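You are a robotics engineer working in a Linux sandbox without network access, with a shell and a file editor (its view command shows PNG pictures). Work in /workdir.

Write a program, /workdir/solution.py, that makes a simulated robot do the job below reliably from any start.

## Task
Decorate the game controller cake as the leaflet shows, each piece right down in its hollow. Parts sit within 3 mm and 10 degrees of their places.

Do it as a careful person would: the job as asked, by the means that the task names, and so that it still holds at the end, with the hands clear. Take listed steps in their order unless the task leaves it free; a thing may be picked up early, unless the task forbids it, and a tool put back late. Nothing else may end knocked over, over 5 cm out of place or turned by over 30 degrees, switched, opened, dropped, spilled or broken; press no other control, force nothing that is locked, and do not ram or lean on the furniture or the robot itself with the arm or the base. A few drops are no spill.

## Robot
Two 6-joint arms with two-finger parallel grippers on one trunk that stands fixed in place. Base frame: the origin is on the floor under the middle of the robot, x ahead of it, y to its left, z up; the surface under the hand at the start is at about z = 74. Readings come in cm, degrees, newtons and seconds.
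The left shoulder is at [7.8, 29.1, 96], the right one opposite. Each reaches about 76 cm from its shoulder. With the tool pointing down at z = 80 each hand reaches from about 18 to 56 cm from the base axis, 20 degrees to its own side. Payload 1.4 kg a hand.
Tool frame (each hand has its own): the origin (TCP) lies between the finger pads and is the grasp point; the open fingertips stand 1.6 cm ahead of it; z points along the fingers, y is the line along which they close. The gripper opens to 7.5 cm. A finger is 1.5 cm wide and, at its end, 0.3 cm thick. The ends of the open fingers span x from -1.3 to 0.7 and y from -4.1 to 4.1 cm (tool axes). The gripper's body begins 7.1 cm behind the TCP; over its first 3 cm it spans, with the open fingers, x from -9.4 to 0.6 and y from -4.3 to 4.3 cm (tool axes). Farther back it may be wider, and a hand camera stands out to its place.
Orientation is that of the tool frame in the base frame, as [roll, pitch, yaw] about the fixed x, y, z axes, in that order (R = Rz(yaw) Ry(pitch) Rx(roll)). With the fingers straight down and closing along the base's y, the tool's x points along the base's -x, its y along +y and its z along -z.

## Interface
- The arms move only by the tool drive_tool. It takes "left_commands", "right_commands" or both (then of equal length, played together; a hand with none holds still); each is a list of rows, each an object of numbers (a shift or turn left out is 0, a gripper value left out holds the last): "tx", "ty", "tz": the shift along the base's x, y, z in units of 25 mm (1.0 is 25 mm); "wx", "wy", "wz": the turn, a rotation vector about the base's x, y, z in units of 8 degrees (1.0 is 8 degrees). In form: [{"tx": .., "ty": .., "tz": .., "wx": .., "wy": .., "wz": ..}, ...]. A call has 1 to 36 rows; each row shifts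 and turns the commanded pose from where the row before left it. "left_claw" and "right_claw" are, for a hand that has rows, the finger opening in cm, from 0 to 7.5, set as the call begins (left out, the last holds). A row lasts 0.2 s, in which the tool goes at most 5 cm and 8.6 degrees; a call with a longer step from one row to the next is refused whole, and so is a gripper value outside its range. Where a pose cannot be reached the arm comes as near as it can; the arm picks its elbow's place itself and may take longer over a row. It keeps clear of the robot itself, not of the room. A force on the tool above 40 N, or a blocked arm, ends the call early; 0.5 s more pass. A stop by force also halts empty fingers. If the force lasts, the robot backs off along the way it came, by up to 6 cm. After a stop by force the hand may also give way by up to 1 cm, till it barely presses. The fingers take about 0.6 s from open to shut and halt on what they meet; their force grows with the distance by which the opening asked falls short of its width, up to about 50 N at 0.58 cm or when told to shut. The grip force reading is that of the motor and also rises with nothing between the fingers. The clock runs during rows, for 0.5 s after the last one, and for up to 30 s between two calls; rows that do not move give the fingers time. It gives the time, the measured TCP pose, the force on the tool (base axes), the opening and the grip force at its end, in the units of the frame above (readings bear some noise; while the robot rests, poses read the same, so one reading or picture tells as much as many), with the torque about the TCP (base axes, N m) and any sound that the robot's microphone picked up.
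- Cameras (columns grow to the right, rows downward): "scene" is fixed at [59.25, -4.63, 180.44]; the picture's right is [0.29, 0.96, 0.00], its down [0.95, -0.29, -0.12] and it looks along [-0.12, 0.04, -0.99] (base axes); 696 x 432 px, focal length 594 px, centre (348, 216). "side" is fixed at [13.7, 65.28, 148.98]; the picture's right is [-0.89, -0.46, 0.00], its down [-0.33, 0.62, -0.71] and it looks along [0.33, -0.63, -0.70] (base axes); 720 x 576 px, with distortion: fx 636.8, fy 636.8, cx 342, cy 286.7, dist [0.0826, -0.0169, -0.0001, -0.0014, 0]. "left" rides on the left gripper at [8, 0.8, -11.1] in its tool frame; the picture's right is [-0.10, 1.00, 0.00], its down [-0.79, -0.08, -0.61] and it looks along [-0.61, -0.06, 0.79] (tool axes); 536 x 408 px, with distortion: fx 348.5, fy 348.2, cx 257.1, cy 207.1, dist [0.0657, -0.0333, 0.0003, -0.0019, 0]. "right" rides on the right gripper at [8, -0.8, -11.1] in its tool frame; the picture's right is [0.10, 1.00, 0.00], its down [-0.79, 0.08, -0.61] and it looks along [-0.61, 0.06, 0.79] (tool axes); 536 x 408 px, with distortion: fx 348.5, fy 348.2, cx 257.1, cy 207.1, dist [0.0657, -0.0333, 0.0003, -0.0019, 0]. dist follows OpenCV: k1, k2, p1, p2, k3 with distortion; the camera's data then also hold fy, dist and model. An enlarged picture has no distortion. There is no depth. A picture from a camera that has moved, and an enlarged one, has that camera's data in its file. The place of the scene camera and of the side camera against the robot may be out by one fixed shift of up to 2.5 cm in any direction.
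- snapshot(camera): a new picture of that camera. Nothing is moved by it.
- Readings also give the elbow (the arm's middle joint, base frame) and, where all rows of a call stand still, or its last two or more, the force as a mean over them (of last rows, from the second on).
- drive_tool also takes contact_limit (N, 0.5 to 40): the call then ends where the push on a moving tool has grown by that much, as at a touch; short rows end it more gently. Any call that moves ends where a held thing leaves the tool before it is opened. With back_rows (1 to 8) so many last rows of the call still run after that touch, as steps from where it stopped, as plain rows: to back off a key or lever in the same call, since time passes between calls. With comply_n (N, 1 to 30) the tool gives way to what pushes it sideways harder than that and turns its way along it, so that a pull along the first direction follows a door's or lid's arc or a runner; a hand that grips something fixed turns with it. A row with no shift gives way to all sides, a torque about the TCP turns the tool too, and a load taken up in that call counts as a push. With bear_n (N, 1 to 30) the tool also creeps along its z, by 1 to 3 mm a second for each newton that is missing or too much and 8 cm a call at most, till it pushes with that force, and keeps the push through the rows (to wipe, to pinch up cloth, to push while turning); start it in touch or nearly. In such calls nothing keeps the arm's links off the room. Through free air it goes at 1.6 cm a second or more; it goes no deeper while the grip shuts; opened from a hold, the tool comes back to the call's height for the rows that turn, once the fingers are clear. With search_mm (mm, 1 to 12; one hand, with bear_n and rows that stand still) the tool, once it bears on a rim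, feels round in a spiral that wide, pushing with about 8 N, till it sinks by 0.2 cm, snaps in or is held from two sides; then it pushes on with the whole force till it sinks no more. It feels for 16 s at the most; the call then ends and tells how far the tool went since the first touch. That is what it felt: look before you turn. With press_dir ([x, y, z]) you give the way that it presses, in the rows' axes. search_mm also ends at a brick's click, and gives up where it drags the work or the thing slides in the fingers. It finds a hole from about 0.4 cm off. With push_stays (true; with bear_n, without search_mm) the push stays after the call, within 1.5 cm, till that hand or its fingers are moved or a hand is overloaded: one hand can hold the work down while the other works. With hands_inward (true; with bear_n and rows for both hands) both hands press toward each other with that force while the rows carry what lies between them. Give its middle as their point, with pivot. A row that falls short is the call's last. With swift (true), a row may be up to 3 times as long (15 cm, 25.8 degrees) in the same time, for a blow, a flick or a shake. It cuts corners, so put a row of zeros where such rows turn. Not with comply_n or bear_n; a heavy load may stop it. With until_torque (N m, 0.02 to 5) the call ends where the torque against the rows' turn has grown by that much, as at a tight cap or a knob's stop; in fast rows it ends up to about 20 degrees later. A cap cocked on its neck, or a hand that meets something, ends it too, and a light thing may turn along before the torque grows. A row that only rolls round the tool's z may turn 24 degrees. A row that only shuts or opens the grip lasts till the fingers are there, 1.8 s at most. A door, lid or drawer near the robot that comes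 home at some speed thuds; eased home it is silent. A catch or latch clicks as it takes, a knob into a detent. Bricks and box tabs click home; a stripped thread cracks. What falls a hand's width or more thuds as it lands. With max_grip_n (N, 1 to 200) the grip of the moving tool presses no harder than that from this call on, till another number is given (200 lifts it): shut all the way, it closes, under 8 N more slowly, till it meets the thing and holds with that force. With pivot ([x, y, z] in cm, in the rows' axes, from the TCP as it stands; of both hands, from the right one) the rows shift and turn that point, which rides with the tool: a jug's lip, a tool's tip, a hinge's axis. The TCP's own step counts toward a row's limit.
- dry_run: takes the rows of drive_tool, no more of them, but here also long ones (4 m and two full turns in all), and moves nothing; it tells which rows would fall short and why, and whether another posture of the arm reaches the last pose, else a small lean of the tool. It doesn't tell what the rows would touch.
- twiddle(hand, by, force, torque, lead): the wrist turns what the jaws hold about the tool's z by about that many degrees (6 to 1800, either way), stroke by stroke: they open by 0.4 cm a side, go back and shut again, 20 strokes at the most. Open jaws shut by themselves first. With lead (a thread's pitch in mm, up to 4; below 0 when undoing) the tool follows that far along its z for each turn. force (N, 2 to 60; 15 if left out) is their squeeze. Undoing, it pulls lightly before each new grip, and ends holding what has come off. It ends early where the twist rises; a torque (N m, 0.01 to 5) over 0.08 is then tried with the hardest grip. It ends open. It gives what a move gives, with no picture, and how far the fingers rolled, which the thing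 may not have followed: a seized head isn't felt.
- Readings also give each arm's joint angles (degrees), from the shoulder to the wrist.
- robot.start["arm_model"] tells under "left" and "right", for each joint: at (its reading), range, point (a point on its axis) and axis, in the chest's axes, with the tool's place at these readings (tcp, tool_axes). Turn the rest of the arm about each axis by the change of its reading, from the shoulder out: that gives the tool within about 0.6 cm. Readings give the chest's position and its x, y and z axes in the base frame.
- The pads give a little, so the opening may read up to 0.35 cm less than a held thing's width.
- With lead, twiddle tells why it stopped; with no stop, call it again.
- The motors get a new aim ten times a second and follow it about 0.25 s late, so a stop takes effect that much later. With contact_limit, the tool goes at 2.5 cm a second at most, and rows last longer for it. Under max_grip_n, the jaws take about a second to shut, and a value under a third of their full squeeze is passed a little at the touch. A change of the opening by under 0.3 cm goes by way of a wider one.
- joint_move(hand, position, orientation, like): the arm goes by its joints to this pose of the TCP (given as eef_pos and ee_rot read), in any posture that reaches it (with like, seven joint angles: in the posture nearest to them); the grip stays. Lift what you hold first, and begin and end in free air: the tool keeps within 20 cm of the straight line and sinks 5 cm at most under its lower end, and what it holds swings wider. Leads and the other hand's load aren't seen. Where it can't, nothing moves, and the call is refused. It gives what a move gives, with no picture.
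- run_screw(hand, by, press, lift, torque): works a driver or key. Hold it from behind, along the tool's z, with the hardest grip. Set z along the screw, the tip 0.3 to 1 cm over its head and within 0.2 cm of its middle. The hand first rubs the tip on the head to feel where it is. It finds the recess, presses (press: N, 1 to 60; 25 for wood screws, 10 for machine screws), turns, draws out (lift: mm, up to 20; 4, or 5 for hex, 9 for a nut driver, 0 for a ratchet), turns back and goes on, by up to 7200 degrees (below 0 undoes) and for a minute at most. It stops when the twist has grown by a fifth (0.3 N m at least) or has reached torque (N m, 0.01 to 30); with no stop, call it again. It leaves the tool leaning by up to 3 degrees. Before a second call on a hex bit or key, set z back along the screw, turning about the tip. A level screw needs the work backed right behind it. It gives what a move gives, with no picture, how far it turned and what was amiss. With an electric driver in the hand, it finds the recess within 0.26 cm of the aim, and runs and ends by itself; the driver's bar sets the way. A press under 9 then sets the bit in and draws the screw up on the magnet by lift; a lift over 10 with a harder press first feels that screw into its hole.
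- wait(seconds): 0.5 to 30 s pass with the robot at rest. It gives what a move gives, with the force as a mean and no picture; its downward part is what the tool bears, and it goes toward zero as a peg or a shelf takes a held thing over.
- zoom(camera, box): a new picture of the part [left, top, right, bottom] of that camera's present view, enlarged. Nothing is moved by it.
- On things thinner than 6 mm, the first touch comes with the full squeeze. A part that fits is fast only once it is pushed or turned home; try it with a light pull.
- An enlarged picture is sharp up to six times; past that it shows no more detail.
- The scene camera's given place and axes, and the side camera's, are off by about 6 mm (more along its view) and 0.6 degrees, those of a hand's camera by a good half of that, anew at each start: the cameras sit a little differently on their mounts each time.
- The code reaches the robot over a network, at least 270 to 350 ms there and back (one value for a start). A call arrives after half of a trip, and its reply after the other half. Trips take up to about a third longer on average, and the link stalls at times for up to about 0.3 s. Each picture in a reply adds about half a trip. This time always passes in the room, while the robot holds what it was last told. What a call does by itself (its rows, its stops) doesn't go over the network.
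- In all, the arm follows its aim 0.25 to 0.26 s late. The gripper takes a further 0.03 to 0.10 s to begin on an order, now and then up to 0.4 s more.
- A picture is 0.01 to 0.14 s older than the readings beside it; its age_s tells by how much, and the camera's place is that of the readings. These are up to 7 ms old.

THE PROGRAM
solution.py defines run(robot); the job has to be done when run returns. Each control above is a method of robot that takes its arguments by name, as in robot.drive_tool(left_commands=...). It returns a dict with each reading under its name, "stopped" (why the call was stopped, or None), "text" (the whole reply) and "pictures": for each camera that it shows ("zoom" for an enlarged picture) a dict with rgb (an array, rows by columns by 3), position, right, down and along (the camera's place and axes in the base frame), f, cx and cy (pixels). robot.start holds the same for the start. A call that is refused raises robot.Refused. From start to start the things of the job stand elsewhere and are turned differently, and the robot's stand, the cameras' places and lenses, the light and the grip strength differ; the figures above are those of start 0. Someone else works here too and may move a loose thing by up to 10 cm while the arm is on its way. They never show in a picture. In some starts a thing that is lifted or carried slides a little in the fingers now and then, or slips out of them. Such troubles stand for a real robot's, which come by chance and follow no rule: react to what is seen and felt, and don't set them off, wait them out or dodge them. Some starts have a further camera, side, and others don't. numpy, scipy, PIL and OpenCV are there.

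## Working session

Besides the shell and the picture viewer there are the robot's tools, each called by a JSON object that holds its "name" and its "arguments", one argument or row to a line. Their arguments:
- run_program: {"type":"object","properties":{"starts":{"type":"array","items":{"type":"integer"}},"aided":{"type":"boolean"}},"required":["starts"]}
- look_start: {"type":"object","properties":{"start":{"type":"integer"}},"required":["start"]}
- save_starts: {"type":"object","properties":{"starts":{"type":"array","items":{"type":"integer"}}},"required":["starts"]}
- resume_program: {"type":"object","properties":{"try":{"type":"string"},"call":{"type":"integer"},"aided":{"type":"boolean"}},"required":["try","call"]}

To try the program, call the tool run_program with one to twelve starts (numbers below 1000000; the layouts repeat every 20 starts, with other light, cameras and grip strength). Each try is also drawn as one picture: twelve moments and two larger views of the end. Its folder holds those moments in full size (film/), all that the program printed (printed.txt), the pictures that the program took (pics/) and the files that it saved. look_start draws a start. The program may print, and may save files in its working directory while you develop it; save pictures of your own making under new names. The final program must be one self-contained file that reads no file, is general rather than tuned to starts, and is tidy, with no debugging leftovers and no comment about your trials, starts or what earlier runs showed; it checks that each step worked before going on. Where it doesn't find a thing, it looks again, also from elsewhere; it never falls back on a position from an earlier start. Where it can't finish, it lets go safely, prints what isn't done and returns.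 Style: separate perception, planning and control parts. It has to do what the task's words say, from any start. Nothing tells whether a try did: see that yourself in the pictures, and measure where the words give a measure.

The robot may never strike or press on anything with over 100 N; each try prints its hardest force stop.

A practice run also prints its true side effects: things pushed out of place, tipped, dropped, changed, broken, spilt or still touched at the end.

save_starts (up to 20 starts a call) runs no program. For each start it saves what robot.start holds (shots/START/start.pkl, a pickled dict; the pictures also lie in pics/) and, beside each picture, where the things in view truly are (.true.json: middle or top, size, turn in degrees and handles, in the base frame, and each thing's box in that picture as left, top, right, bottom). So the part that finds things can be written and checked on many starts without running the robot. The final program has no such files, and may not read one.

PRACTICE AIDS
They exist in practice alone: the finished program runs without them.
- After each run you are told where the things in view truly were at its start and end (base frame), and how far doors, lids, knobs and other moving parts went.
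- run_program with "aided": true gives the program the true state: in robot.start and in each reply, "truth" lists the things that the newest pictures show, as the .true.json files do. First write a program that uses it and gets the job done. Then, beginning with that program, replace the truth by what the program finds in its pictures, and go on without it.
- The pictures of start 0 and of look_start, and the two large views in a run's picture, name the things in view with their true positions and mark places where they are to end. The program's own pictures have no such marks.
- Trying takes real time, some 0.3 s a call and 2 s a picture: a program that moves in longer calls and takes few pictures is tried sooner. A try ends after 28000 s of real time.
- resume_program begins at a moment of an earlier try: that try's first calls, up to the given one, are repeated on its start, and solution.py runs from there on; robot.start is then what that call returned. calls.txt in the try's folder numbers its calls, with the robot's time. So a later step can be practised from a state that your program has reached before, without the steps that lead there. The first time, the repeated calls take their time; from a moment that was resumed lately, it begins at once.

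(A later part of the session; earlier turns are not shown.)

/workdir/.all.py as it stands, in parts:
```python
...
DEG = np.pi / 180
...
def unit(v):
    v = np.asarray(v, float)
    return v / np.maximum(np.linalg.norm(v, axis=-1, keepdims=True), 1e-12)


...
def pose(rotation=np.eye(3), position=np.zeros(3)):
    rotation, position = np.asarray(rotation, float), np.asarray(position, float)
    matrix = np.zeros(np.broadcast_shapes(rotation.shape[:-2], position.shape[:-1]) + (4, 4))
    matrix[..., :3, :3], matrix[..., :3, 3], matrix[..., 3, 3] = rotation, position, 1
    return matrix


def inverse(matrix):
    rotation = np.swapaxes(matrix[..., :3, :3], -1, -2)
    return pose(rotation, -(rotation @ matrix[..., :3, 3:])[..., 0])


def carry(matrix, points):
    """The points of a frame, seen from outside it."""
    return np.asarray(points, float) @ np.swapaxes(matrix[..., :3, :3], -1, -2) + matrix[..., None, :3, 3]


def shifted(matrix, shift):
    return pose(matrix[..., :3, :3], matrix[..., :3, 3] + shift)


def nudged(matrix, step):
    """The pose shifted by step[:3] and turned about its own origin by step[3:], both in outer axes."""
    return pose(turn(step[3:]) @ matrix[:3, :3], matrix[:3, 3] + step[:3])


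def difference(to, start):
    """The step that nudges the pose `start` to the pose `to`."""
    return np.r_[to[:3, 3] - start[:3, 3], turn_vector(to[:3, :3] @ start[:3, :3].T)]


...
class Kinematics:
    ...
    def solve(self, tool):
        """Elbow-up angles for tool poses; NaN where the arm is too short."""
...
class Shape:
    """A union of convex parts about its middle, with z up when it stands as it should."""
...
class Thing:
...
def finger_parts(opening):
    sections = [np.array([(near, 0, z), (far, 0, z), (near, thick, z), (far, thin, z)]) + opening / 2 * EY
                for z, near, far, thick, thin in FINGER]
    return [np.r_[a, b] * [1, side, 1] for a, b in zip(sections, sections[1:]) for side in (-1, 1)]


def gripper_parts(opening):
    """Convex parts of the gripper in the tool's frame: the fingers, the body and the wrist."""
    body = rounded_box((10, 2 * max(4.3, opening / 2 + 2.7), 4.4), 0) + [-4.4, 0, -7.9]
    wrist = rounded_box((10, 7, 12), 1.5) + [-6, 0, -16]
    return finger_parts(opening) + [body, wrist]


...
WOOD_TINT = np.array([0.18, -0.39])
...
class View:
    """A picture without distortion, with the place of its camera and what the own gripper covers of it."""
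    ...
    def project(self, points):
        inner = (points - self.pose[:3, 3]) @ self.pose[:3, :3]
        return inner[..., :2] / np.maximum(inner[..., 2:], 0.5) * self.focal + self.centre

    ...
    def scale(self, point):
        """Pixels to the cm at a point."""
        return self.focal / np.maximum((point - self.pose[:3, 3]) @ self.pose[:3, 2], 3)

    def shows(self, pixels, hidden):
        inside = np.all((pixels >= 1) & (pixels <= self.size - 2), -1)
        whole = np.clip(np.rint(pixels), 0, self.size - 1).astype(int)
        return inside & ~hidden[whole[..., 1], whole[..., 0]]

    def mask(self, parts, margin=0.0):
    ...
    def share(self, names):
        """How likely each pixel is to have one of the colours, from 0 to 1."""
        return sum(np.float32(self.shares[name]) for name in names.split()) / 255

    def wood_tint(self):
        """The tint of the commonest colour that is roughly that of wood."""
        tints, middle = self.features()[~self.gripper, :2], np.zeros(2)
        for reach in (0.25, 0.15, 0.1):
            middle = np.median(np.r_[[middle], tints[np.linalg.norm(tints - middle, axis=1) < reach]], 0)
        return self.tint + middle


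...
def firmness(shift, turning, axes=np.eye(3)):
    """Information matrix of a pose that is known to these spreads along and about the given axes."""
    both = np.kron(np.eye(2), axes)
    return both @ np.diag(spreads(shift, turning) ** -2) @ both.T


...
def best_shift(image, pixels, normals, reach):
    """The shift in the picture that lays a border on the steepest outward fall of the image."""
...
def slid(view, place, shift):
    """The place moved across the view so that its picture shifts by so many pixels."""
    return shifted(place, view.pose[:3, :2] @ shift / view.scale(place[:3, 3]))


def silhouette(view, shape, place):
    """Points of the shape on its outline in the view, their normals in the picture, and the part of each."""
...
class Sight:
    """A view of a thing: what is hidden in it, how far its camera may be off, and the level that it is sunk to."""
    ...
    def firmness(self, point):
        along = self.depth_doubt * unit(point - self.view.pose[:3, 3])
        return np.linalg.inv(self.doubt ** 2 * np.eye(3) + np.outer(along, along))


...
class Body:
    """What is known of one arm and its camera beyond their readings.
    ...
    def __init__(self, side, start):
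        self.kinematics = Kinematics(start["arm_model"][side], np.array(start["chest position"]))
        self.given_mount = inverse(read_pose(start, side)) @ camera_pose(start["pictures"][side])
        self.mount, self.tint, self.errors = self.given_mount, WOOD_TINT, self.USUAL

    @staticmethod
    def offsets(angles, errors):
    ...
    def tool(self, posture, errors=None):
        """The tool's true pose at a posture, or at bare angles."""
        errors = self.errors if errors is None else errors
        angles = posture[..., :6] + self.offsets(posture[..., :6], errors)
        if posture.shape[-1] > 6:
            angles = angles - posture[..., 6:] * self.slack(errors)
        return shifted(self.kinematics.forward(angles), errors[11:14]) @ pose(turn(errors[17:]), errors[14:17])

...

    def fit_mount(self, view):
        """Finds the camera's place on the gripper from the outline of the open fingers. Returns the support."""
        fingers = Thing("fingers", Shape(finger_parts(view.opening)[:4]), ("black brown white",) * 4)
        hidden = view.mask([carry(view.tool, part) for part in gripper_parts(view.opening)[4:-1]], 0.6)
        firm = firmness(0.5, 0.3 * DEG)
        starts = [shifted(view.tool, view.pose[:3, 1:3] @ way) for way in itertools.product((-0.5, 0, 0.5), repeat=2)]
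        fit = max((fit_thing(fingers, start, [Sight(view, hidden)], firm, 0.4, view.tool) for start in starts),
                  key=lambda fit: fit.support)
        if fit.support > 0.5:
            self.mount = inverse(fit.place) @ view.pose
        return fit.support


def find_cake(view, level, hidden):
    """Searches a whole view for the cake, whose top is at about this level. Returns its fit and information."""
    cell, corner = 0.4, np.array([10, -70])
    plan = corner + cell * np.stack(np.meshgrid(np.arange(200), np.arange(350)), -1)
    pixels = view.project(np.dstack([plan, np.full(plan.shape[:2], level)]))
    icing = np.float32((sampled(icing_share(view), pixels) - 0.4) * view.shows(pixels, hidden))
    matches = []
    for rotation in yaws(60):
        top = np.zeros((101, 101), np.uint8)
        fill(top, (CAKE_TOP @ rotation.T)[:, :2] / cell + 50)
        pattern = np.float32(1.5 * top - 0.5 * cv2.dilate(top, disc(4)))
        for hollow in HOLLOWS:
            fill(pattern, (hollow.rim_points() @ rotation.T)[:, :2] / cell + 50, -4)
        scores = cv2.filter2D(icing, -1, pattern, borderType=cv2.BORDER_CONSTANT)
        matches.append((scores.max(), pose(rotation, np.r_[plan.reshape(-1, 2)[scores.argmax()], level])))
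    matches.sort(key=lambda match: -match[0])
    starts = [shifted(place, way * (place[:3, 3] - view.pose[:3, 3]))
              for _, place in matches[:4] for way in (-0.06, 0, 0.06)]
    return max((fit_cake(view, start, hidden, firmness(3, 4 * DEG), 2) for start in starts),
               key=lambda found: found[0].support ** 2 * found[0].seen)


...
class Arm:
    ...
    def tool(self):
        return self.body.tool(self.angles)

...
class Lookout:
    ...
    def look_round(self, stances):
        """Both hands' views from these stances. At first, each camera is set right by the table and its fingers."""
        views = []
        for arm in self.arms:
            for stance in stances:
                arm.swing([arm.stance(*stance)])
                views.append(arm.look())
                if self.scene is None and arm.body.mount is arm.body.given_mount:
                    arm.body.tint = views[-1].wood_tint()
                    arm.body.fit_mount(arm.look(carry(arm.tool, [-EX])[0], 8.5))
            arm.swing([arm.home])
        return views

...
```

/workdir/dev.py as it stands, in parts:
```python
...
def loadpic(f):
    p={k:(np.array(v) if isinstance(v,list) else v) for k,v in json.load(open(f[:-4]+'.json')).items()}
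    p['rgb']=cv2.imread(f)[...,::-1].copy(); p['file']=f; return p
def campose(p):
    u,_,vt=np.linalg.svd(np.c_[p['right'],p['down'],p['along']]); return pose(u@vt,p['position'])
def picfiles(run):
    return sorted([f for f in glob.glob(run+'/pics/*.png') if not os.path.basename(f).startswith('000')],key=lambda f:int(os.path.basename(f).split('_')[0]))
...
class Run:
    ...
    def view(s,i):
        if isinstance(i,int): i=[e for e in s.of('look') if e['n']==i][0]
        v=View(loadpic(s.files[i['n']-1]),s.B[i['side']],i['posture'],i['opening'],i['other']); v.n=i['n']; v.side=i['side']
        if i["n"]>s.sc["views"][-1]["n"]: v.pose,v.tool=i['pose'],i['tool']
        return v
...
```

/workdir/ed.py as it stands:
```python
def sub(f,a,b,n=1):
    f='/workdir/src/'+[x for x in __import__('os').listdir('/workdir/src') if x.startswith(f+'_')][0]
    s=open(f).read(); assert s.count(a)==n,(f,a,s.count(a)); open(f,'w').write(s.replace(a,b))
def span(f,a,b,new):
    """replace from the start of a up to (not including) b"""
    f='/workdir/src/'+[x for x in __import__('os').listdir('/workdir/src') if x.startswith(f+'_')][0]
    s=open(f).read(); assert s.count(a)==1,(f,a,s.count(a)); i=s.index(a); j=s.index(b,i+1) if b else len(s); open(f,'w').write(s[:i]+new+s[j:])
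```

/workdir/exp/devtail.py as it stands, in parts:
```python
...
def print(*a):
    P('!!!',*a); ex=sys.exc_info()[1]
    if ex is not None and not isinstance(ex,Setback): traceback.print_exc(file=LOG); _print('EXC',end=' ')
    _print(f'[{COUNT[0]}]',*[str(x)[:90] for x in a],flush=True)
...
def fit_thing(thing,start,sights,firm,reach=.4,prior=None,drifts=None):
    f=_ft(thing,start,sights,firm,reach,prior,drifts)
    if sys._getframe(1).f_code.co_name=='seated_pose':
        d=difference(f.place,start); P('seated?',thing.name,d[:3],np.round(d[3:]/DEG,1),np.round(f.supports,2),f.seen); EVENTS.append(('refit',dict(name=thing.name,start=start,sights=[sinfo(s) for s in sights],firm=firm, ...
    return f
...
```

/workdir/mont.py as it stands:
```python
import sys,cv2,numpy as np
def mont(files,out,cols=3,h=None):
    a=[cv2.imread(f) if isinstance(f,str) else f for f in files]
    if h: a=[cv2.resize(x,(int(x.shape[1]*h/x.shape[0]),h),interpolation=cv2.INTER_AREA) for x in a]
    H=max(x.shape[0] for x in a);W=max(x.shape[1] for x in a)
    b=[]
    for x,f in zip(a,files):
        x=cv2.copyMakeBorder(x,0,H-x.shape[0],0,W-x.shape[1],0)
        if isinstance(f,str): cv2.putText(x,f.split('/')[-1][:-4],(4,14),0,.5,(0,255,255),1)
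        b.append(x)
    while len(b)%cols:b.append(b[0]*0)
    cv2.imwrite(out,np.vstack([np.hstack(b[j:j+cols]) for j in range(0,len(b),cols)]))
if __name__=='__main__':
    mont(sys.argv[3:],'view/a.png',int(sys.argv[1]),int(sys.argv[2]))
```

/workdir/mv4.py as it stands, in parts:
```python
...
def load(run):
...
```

```bash
cd /workdir && grep -n "^def best_shift" -A22 src/c_vision.py; grep -n "^def refit" -A16 src/*.py | cut -d- -f3-; sed -n '/^class View/,/def project/p' src/c_vision.py
```

```text
215:def best_shift(image, pixels, normals, reach):
216-    """The shift in the picture that lays a border on the steepest outward fall of the image."""
217-    step = max(1.0, reach / 12)
218-    smooth = blurred(image, 0.8 * step)
219-    shifts = np.stack(np.meshgrid(*[np.arange(-reach, reach + 0.1, step)] * 2), -1).reshape(-1, 1, 2)
220-    across = (step + 1) * normals
221-    fall = (sampled(smooth, pixels + shifts - across) - sampled(smooth, pixels + shifts + across)).sum(1)
222-    return shifts[np.argmax(fall * (1 - 0.1 * np.sum(shifts[:, 0] ** 2, 1) / reach ** 2)), 0]
223-
224-
225-def slid(view, place, shift):
226-    """The place moved across the view so that its picture shifts by so many pixels."""
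227-    return shifted(place, view.pose[:3, :2] @ shift / view.scale(place[:3, 3]))
228-
229-
230-def silhouette(view, shape, place):
231-    """Points of the shape on its outline in the view, their normals in the picture, and the part of each."""
232-    polygons = []
233-    for part in shape.parts:
234-        pixels = view.project(carry(place, part))
235-        corners = hull(pixels)
236-        polygons.append((part[corners], pixels[corners]))
237-    found = []
src/e_scene.py:405:def refit(thing, start, sights, firm, reach, turn_axis):
    """Fits a thing that is expected at a pose, but may have shifted by `reach` and turned a little about an axis."""
    fit = fit_thing(thing, start, sights, firm)
    if min(fit.supports) > 0.7:
        return fit
    around, fits = [Patch(sight.view, sight.hidden, thing, start[:3, 3], reach) for sight in sights], [fit]
    for angle in (0, -15, 15):
        place = nudged(start, np.r_[0, 0, 0, angle * DEG * turn_axis])
        pixels = [patch.match(place)[1] for patch in around]
        place[:3, 3] = meeting_point([sight.view for sight in sights], pixels, start[:3, 3])
        fits.append(fit_thing(thing, place, sights, firm, prior=pose(start[:3, :3], place[:3, 3])))
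    best = max(fits, key=lambda fit: fit.support)
    return best if best.support > fit.support + 0.04 else fit


class Anchor:
    """Sets the views of one camera right by the cake, for as long as that camera moves little."""
class View:
    """A picture without distortion, with the place of its camera and what the own gripper covers of it."""

    def __init__(self, picture, body, posture, opening, other_arm=()):
        self.image = picture["rgb"].astype(np.float32)
        self.focal, self.centre = picture["f"], np.array([picture["cx"], picture["cy"]]) - 0.5
        self.size = np.array(self.image.shape[1::-1])
        self.body, self.posture, self.opening, self.other_arm = body, posture, opening, other_arm
        self.update()

    def update(self):
        """Takes up what is now known of the arm and its camera."""
        self.tool = self.body.tool(self.posture)
        self.pose = self.tool @ self.body.mount
        self.gripper = self.mask([carry(self.tool, part) for part in gripper_parts(self.opening)[:-1]], 0.06)
        self.covered = self.gripper | self.mask(self.other_arm, 0.15)
        self.tint = self.body.tint
        self.__dict__.pop("shares", None)

    def move(self, matrix):
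        """Corrects the place of the camera, and of the tool that it rides on."""
        self.pose, self.tool = matrix @ self.pose, matrix @ self.tool

    def project(self, points):
```

{"name": "save_starts", "arguments": {
  "starts": [127,128,132,137,138,123,500,501,502,503,504,505,506,507,508,509,510,511,512,513]
}}

```text
shots/127: start.pkl, pics/000_scene.true.json, pics/000_right.true.json, pics/000_left.true.json, pics/000_side.true.json
shots/128: start.pkl, pics/000_scene.true.json, pics/000_right.true.json, pics/000_left.true.json, pics/000_side.true.json
shots/132: start.pkl, pics/000_scene.true.json, pics/000_right.true.json, pics/000_left.true.json, pics/000_side.true.json
shots/137: start.pkl, pics/000_scene.true.json, pics/000_right.true.json, pics/000_left.true.json, pics/000_side.true.json
shots/138: start.pkl, pics/000_scene.true.json, pics/000_right.true.json, pics/000_left.true.json, pics/000_side.true.json
shots/123: start.pkl, pics/000_scene.true.json, pics/000_right.true.json, pics/000_left.true.json, pics/000_side.true.json
shots/500: start.pkl, pics/000_scene.true.json, pics/000_right.true.json, pics/000_left.true.json, pics/000_side.true.json
shots/501: start.pkl, pics/000_scene.true.json, pics/000_right.true.json, pics/000_left.true.json, pics/000_side.true.json
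shots/502: start.pkl, pics/000_scene.true.json, pics/000_right.true.json, pics/000_left.true.json, pics/000_side.true.json
shots/503: start.pkl, pics/000_scene.true.json, pics/000_right.true.json, pics/000_left.true.json, pics/000_side.true.json
shots/504: start.pkl, pics/000_scene.true.json, pics/000_right.true.json, pics/000_left.true.json, pics/000_side.true.json
shots/505: start.pkl, pics/000_scene.true.json, pics/000_right.true.json, pics/000_left.true.json, pics/000_side.true.json
shots/506: start.pkl, pics/000_scene.true.json, pics/000_right.true.json, pics/000_left.true.json, pics/000_side.true.json
shots/507: start.pkl, pics/000_scene.true.json, pics/000_right.true.json, pics/000_left.true.json, pics/000_side.true.json
shots/508: start.pkl, pics/000_scene.true.json, pics/000_right.true.json, pics/000_left.true.json, pics/000_side.true.json
shots/509: start.pkl, pics/000_scene.true.json, pics/000_right.true.json, pics/000_left.true.json, pics/000_side.true.json
shots/510: start.pkl, pics/000_scene.true.json, pics/000_right.true.json, pics/000_left.true.json, pics/000_side.true.json
shots/511: start.pkl, pics/000_scene.true.json, pics/000_right.true.json, pics/000_left.true.json, pics/000_side.true.json
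shots/512: start.pkl, pics/000_scene.true.json, pics/000_right.true.json, pics/000_left.true.json, pics/000_side.true.json
shots/513: start.pkl, pics/000_scene.true.json, pics/000_right.true.json, pics/000_left.true.json, pics/000_side.true.json
```

```bash
cd /workdir && cat > e_tmp.py <<'E'
from ed import *
sub('d','''        self.mount, self.tint, self.errors = self.given_mount, WOOD_TINT, self.USUAL
''','''        self.mount, self.tint, self.errors = self.given_mount, WOOD_TINT, self.USUAL
        self.mounts, self.mount_is_sure = [], False  # those found so far, with their supports; whether two agree well
''')
span('d','    def fit_mount(self, view):','\n\ndef find_cake','''    def fit_mount(self, view):
        """Finds the camera's place on the gripper once more, and takes the one that most views bear out."""
        fit = find_fingers(view, view.pose @ inverse(self.given_mount))
        self.mounts.append((inverse(fit.place) @ view.pose, fit.support))
        mounts, supports = map(np.array, zip(*self.mounts))
        votes = (np.linalg.norm(mounts[:, None, :3, 3] - mounts[:, :3, 3], axis=-1) < 0.25) @ supports
        self.mount, self.mount_is_sure = mounts[np.argmax(votes + supports)], votes.max() > 1.2


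def find_fingers(view, tool):
    """Fits the outline of the open fingers, searching all round the tool's expected pose."""
    colours = "black brown white"
    fingers, fits = Thing("fingers", Shape(finger_parts(view.opening)[:4]), (colours,) * 4), []
    sight = Sight(view, view.mask([carry(tool, part) for part in gripper_parts(view.opening)[4:-1]], 0.6))
    for depth in np.linspace(-2, 2, 11):
        start = shifted(tool, depth * unit(tool[:3, 3] - view.pose[:3, 3]))
        points, normals, _ = silhouette(view, fingers.shape, start)
        pixels = view.project(carry(start, points))
        shown = view.shows(pixels, sight.hidden)
        shift = best_shift(view.share(colours), pixels[shown], normals[shown], 1.5 * view.scale(start[:3, 3]))
        fits += [fit_thing(fingers, place, [sight], firmness(0.5, 0.3 * DEG), 0.4, tool)
                 for place in (start, slid(view, start, shift))]
    return max(fits, key=lambda fit: fit.support)
''')
sub('i','''                if self.scene is None and arm.body.mount is arm.body.given_mount:
                    arm.body.tint = views[-1].wood_tint()
''','''                if not arm.body.mounts:
                    arm.body.tint = views[-1].wood_tint()
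                if self.scene is None and not arm.body.mount_is_sure:
''')
E
python e_tmp.py; awk 'length>120' src/*.py; grep -n "fit_mount" exp/devtail.py
cat > t77.py <<'E'
from dev import *
rng=np.random.default_rng(0)
def fresh(st,h,tint=None,d=np.zeros(6)):
    b=Body(h,st); g=b.given_mount; b.tint=b.tint if tint is None else tint; b.mount=b.given_mount=nudged(g,d); return b,g
def mk(p,b,g): return View(p,b,np.r_[b.kinematics.solve(campose(p)@inverse(g)),np.zeros(6)],7.5,[])
for s in (134,127,128,132,137,138,123)[int(sys.argv[1])::2]:
  st=pickle.load(open(f'shots/{s}/start.pkl','rb')); fs=picfiles('data/r036_134' if s==134 else f'runs/036_start{s}')
  for h,n in(('left',1),('right',7))+((('right',9),) if s==134 else ()):
    b,g=fresh(st,h); tint=mk(loadpic(fs[n-1]),b,g).wood_tint(); p=loadpic(fs[n]); b.tint=tint; t=time.process_time(); b.fit_mount(mk(p,b,g)); m=b.mount
    print(s,h,'%.2f'%b.mounts[0][1],g[:3,:3].T@difference(m,g)[:3],difference(m,g)[3:]/DEG,'%.1fs'%(time.process_time()-t),end=' | '); errs=[]
    for k in range(12):
        d=difference(m,g)+np.r_[g[:3,:3]@(rng.uniform(-1,1,3)*[1,1,1.7]),rng.normal(0,.3*DEG,3)]; b,_=fresh(st,h,tint,d); b.fit_mount(mk(p,b,g))
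        errs.append(np.linalg.norm((inverse(b.mount)-inverse(m))[:3,3]))
    print(np.sort(errs)[-5:],flush=True)
E
export OMP_NUM_THREADS=1; python t77.py 0 > /tmp/a.txt 2>&1 & python t77.py 1; wait; cat /tmp/a.txt
```

```text
93:wrap(Body,'fit_mount',lambda r,c,body,view:P('mount %.2f'%r))
127 left 0.72 [-0.11  0.11  0.29] [ 0.05 -0.11 -0.03] 0.8s | [0.01 0.01 0.02 0.02 0.03]
127 right 0.74 [ 0.15 -0.15  0.29] [-0.13 -0.11  0.08] 0.8s | [0.02 0.02 0.03 0.03 0.04]
132 left 0.69 [ 0.01  0.21 -0.91] [ 0.15 -0.07 -0.04] 0.7s | [0.01 0.02 0.02 0.02 0.02]
132 right 0.66 [ 0.15 -0.5  -0.12] [-0.02 -0.   -0.08] 0.8s | [0.04 0.13 0.17 0.17 0.18]
138 left 0.72 [ 0.01 -0.15 -0.4 ] [-0.03  0.03  0.03] 0.8s | [0.02 0.02 0.02 0.02 0.03]
138 right 0.73 [-0.33 -0.15  0.15] [ 0.11 -0.   -0.12] 0.7s | [0.02 0.02 0.02 0.03 0.03]
134 left 0.72 [ 0.27 -0.09 -0.41] [ 0.1  -0.03 -0.09] 0.7s | [0.02 0.02 0.02 0.03 0.05]
134 right 0.72 [-0.58  0.32  0.65] [ 0.05  0.07 -0.03] 0.7s | [0.03 0.03 0.03 0.03 0.04]
134 right 0.70 [-0.58  0.32  0.65] [ 0.05  0.05 -0.04] 0.7s | [0.02 0.02 0.03 0.05 0.08]
128 left 0.60 [-0.24 -0.08 -0.4 ] [-0.18  0.01  0.16] 0.7s | [0.03 0.03 0.04 0.06 0.21]
128 right 0.72 [-0.13 -0.16  0.54] [-0.03 -0.1   0.01] 0.8s | [0.02 0.02 0.02 0.03 0.04]
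137 left 0.68 [ 0.2  -0.04  0.23] [-0.01 -0.   -0.01] 0.7s | [0.02 0.02 0.02 0.04 0.04]
137 right 0.76 [ 0.25 -0.08  0.65] [-0.05 -0.06  0.07] 0.7s | [0.02 0.02 0.02 0.03 0.09]
123 left 0.70 [0.26 0.21 0.18] [ 0.01 -0.06 -0.02] 0.7s | [0.02 0.02 0.02 0.03 0.04]
123 right 0.74 [-0.12 -0.03 -0.55] [ 0.05 -0.05 -0.01] 0.8s | [0.02 0.02 0.02 0.02 0.05]
```

```bash
cd /workdir && ls && wc -l src/*.py && sed -n 80,110p exp/devtail.py && cat build.sh
```

```text
__pycache__
bexp.sh
build.sh
data
dev.py
e_tmp.py
ed.py
exp
lay.py
mont.py
mv.py
mv2.py
mv3.py
mv4.py
mv5.py
mv6.py
pics
plot.py
runs
shots
solution.py
src
start0
t1.py
t10.py
t11.py
t12.py
t13.py
t14.py
t15.py
t16.py
t17.py
t18.py
t19.py
t2.py
t20.py
t21.py
t22.py
t23.py
t24.py
t25.py
t26.py
t27.py
t28.py
t29.py
t3.py
t30.py
t31.py
t32.py
t33.py
t34.py
t35.py
t36.py
t37.py
t38.py
t39.py
t4.py
t40.py
t41.py
t42.py
t43.py
t44.py
t45.py
t46.py
t47.py
t48.py
t49.py
t5.py
t50.py
t51.py
t52.py
t53.py
t54.py
t55.py
t56.py
t57.py
t58.py
t59.py
t6.py
t60.py
t61.py
t62.py
t63.py
t64.py
t65.py
t66.py
t67.py
t68.py
t7.py
t70.py
t71.py
t72.py
t73.py
t74.py
t75.py
t76.py
t77.py
t8.py
t9.py
tr.py
v0.py
view
   155 src/a_geometry.py
   189 src/b_models.py
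   369 src/c_vision.py
   154 src/d_calibration.py
   465 src/e_scene.py
   371 src/g_planning.py
   224 src/h_control.py
   499 src/i_job.py
  2426 total
def b_fill(job,h):
    if h not in job.scene.filled: P('=====',h.piece,'t %.0f cpu %.0f sim %.0f'%(time.time()-T0,time.process_time(),SIM[0])); dump()
wrap(Decorator,'fill',None,b_fill)
wrap(Lookout,'search',lambda r,c,job,name,*a:P('search ->',r and r.pose[:3,3]),lambda job,name,near,*a:P('SEARCH',name,near))
wrap(Lookout,'follow_cake',lambda r,c,job:P('FOLLOW CAKE' if difference(job.scene.cake,c).any() and np.abs(difference(job.scene.cake,c)).max()>1e-6 else 'cake in place',difference(job.scene.cake,c)),lambda job:job.scene.cake.copy())
def a_again(r,c,view,before):
    after,_=fit_cake(view,before.place,view.covered,firmness(0.5,1*DEG),1.2); pts=[(*h.place,0) for h in HOLLOWS]
    P('stayed' if r else 'CAKE MOVED','%.2f/%d -> %.2f/%d'%(before.support,before.seen,after.support,after.seen),'%.2f'%(np.linalg.norm(view.project(carry(before.place,pts))-view.project(carry(after.place,pts)),axis=1).max()/view.scale(before.place[:3,3])))
wrap(None,'shows_cake_again',a_again)
def a_look_again(r,c,job):
    sc=job.scene; P('look again',[b.pose[:2,3] for b in c],'->',[b.pose[:2,3] for b in sc.boards+sc.holders])
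wrap(Lookout,'look_again',a_look_again,lambda job:job.scene.boards+job.scene.holders)
wrap(Lookout,'face',lambda r,c,job,arm,*a:None if r else P('NO VIEW',arm.side))
wrap(Body,'fit_mount',lambda r,c,body,view:P('mount %.2f'%r))
def a_survey(views,c,job):
    sc=job.scene; P('cake',sc.cake[:3,3],'%.1f'%np.degrees(np.arctan2(sc.cake[1,0],sc.cake[0,0])),len(sc.boards),len(sc.holders))
    EVENTS.append(('scene',dict(cake=sc.cake,boards=[b.pose for b in sc.boards],holders=[b.pose for b in sc.holders],open=np.packbits(sc.open),field=np.packbits(sc.field),bounds=np.float16(sc.bounds-sc.table),views=[vinfo(v) for v in views],
      bodies={a.side:(a.body.mount,a.body.tint,a.body.errors) for a in job.arms})))
wrap(Lookout,'survey',a_survey)
def dump():
    st={k:(v if k!='pictures' else {c:{a:b for a,b in p.items() if a!='rgb'} for c,p in v.items()}) for k,v in JOB[0].arms[0].robot.start.items()}
    pickle.dump(dict(events=EVENTS,moves=MOVES,start=st,truth=TRUTH),open('ev.pkl','wb'))
_run=run
def run(robot):
    cv2.setNumThreads(1)
    try: _run(robot)
    except Exception: traceback.print_exc(file=sys.stdout); traceback.print_exc(file=LOG)
    finally:
        P('end t %.0f cpu %.0f'%(time.time()-T0,time.process_time())); dump(); LOG.close()
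#!/bin/bash
# build.sh [final|verbose] [extra file]
cd /workdir
if [ "$1" = final ]; then cat src/[a-z]_*.py > solution.py
else (echo "import os; os.environ['OMP_NUM_THREADS']=os.environ['OPENBLAS_NUM_THREADS']='1'"; cat src/[a-z]_*.py; [ "$1" = verbose ] && echo "VERBOSE=True" || echo "VERBOSE=False"; [ -n "$2" ] && cat $2; cat exp/devtail.py) > solution.py; fi
python -m py_compile solution.py && wc -l solution.py
```

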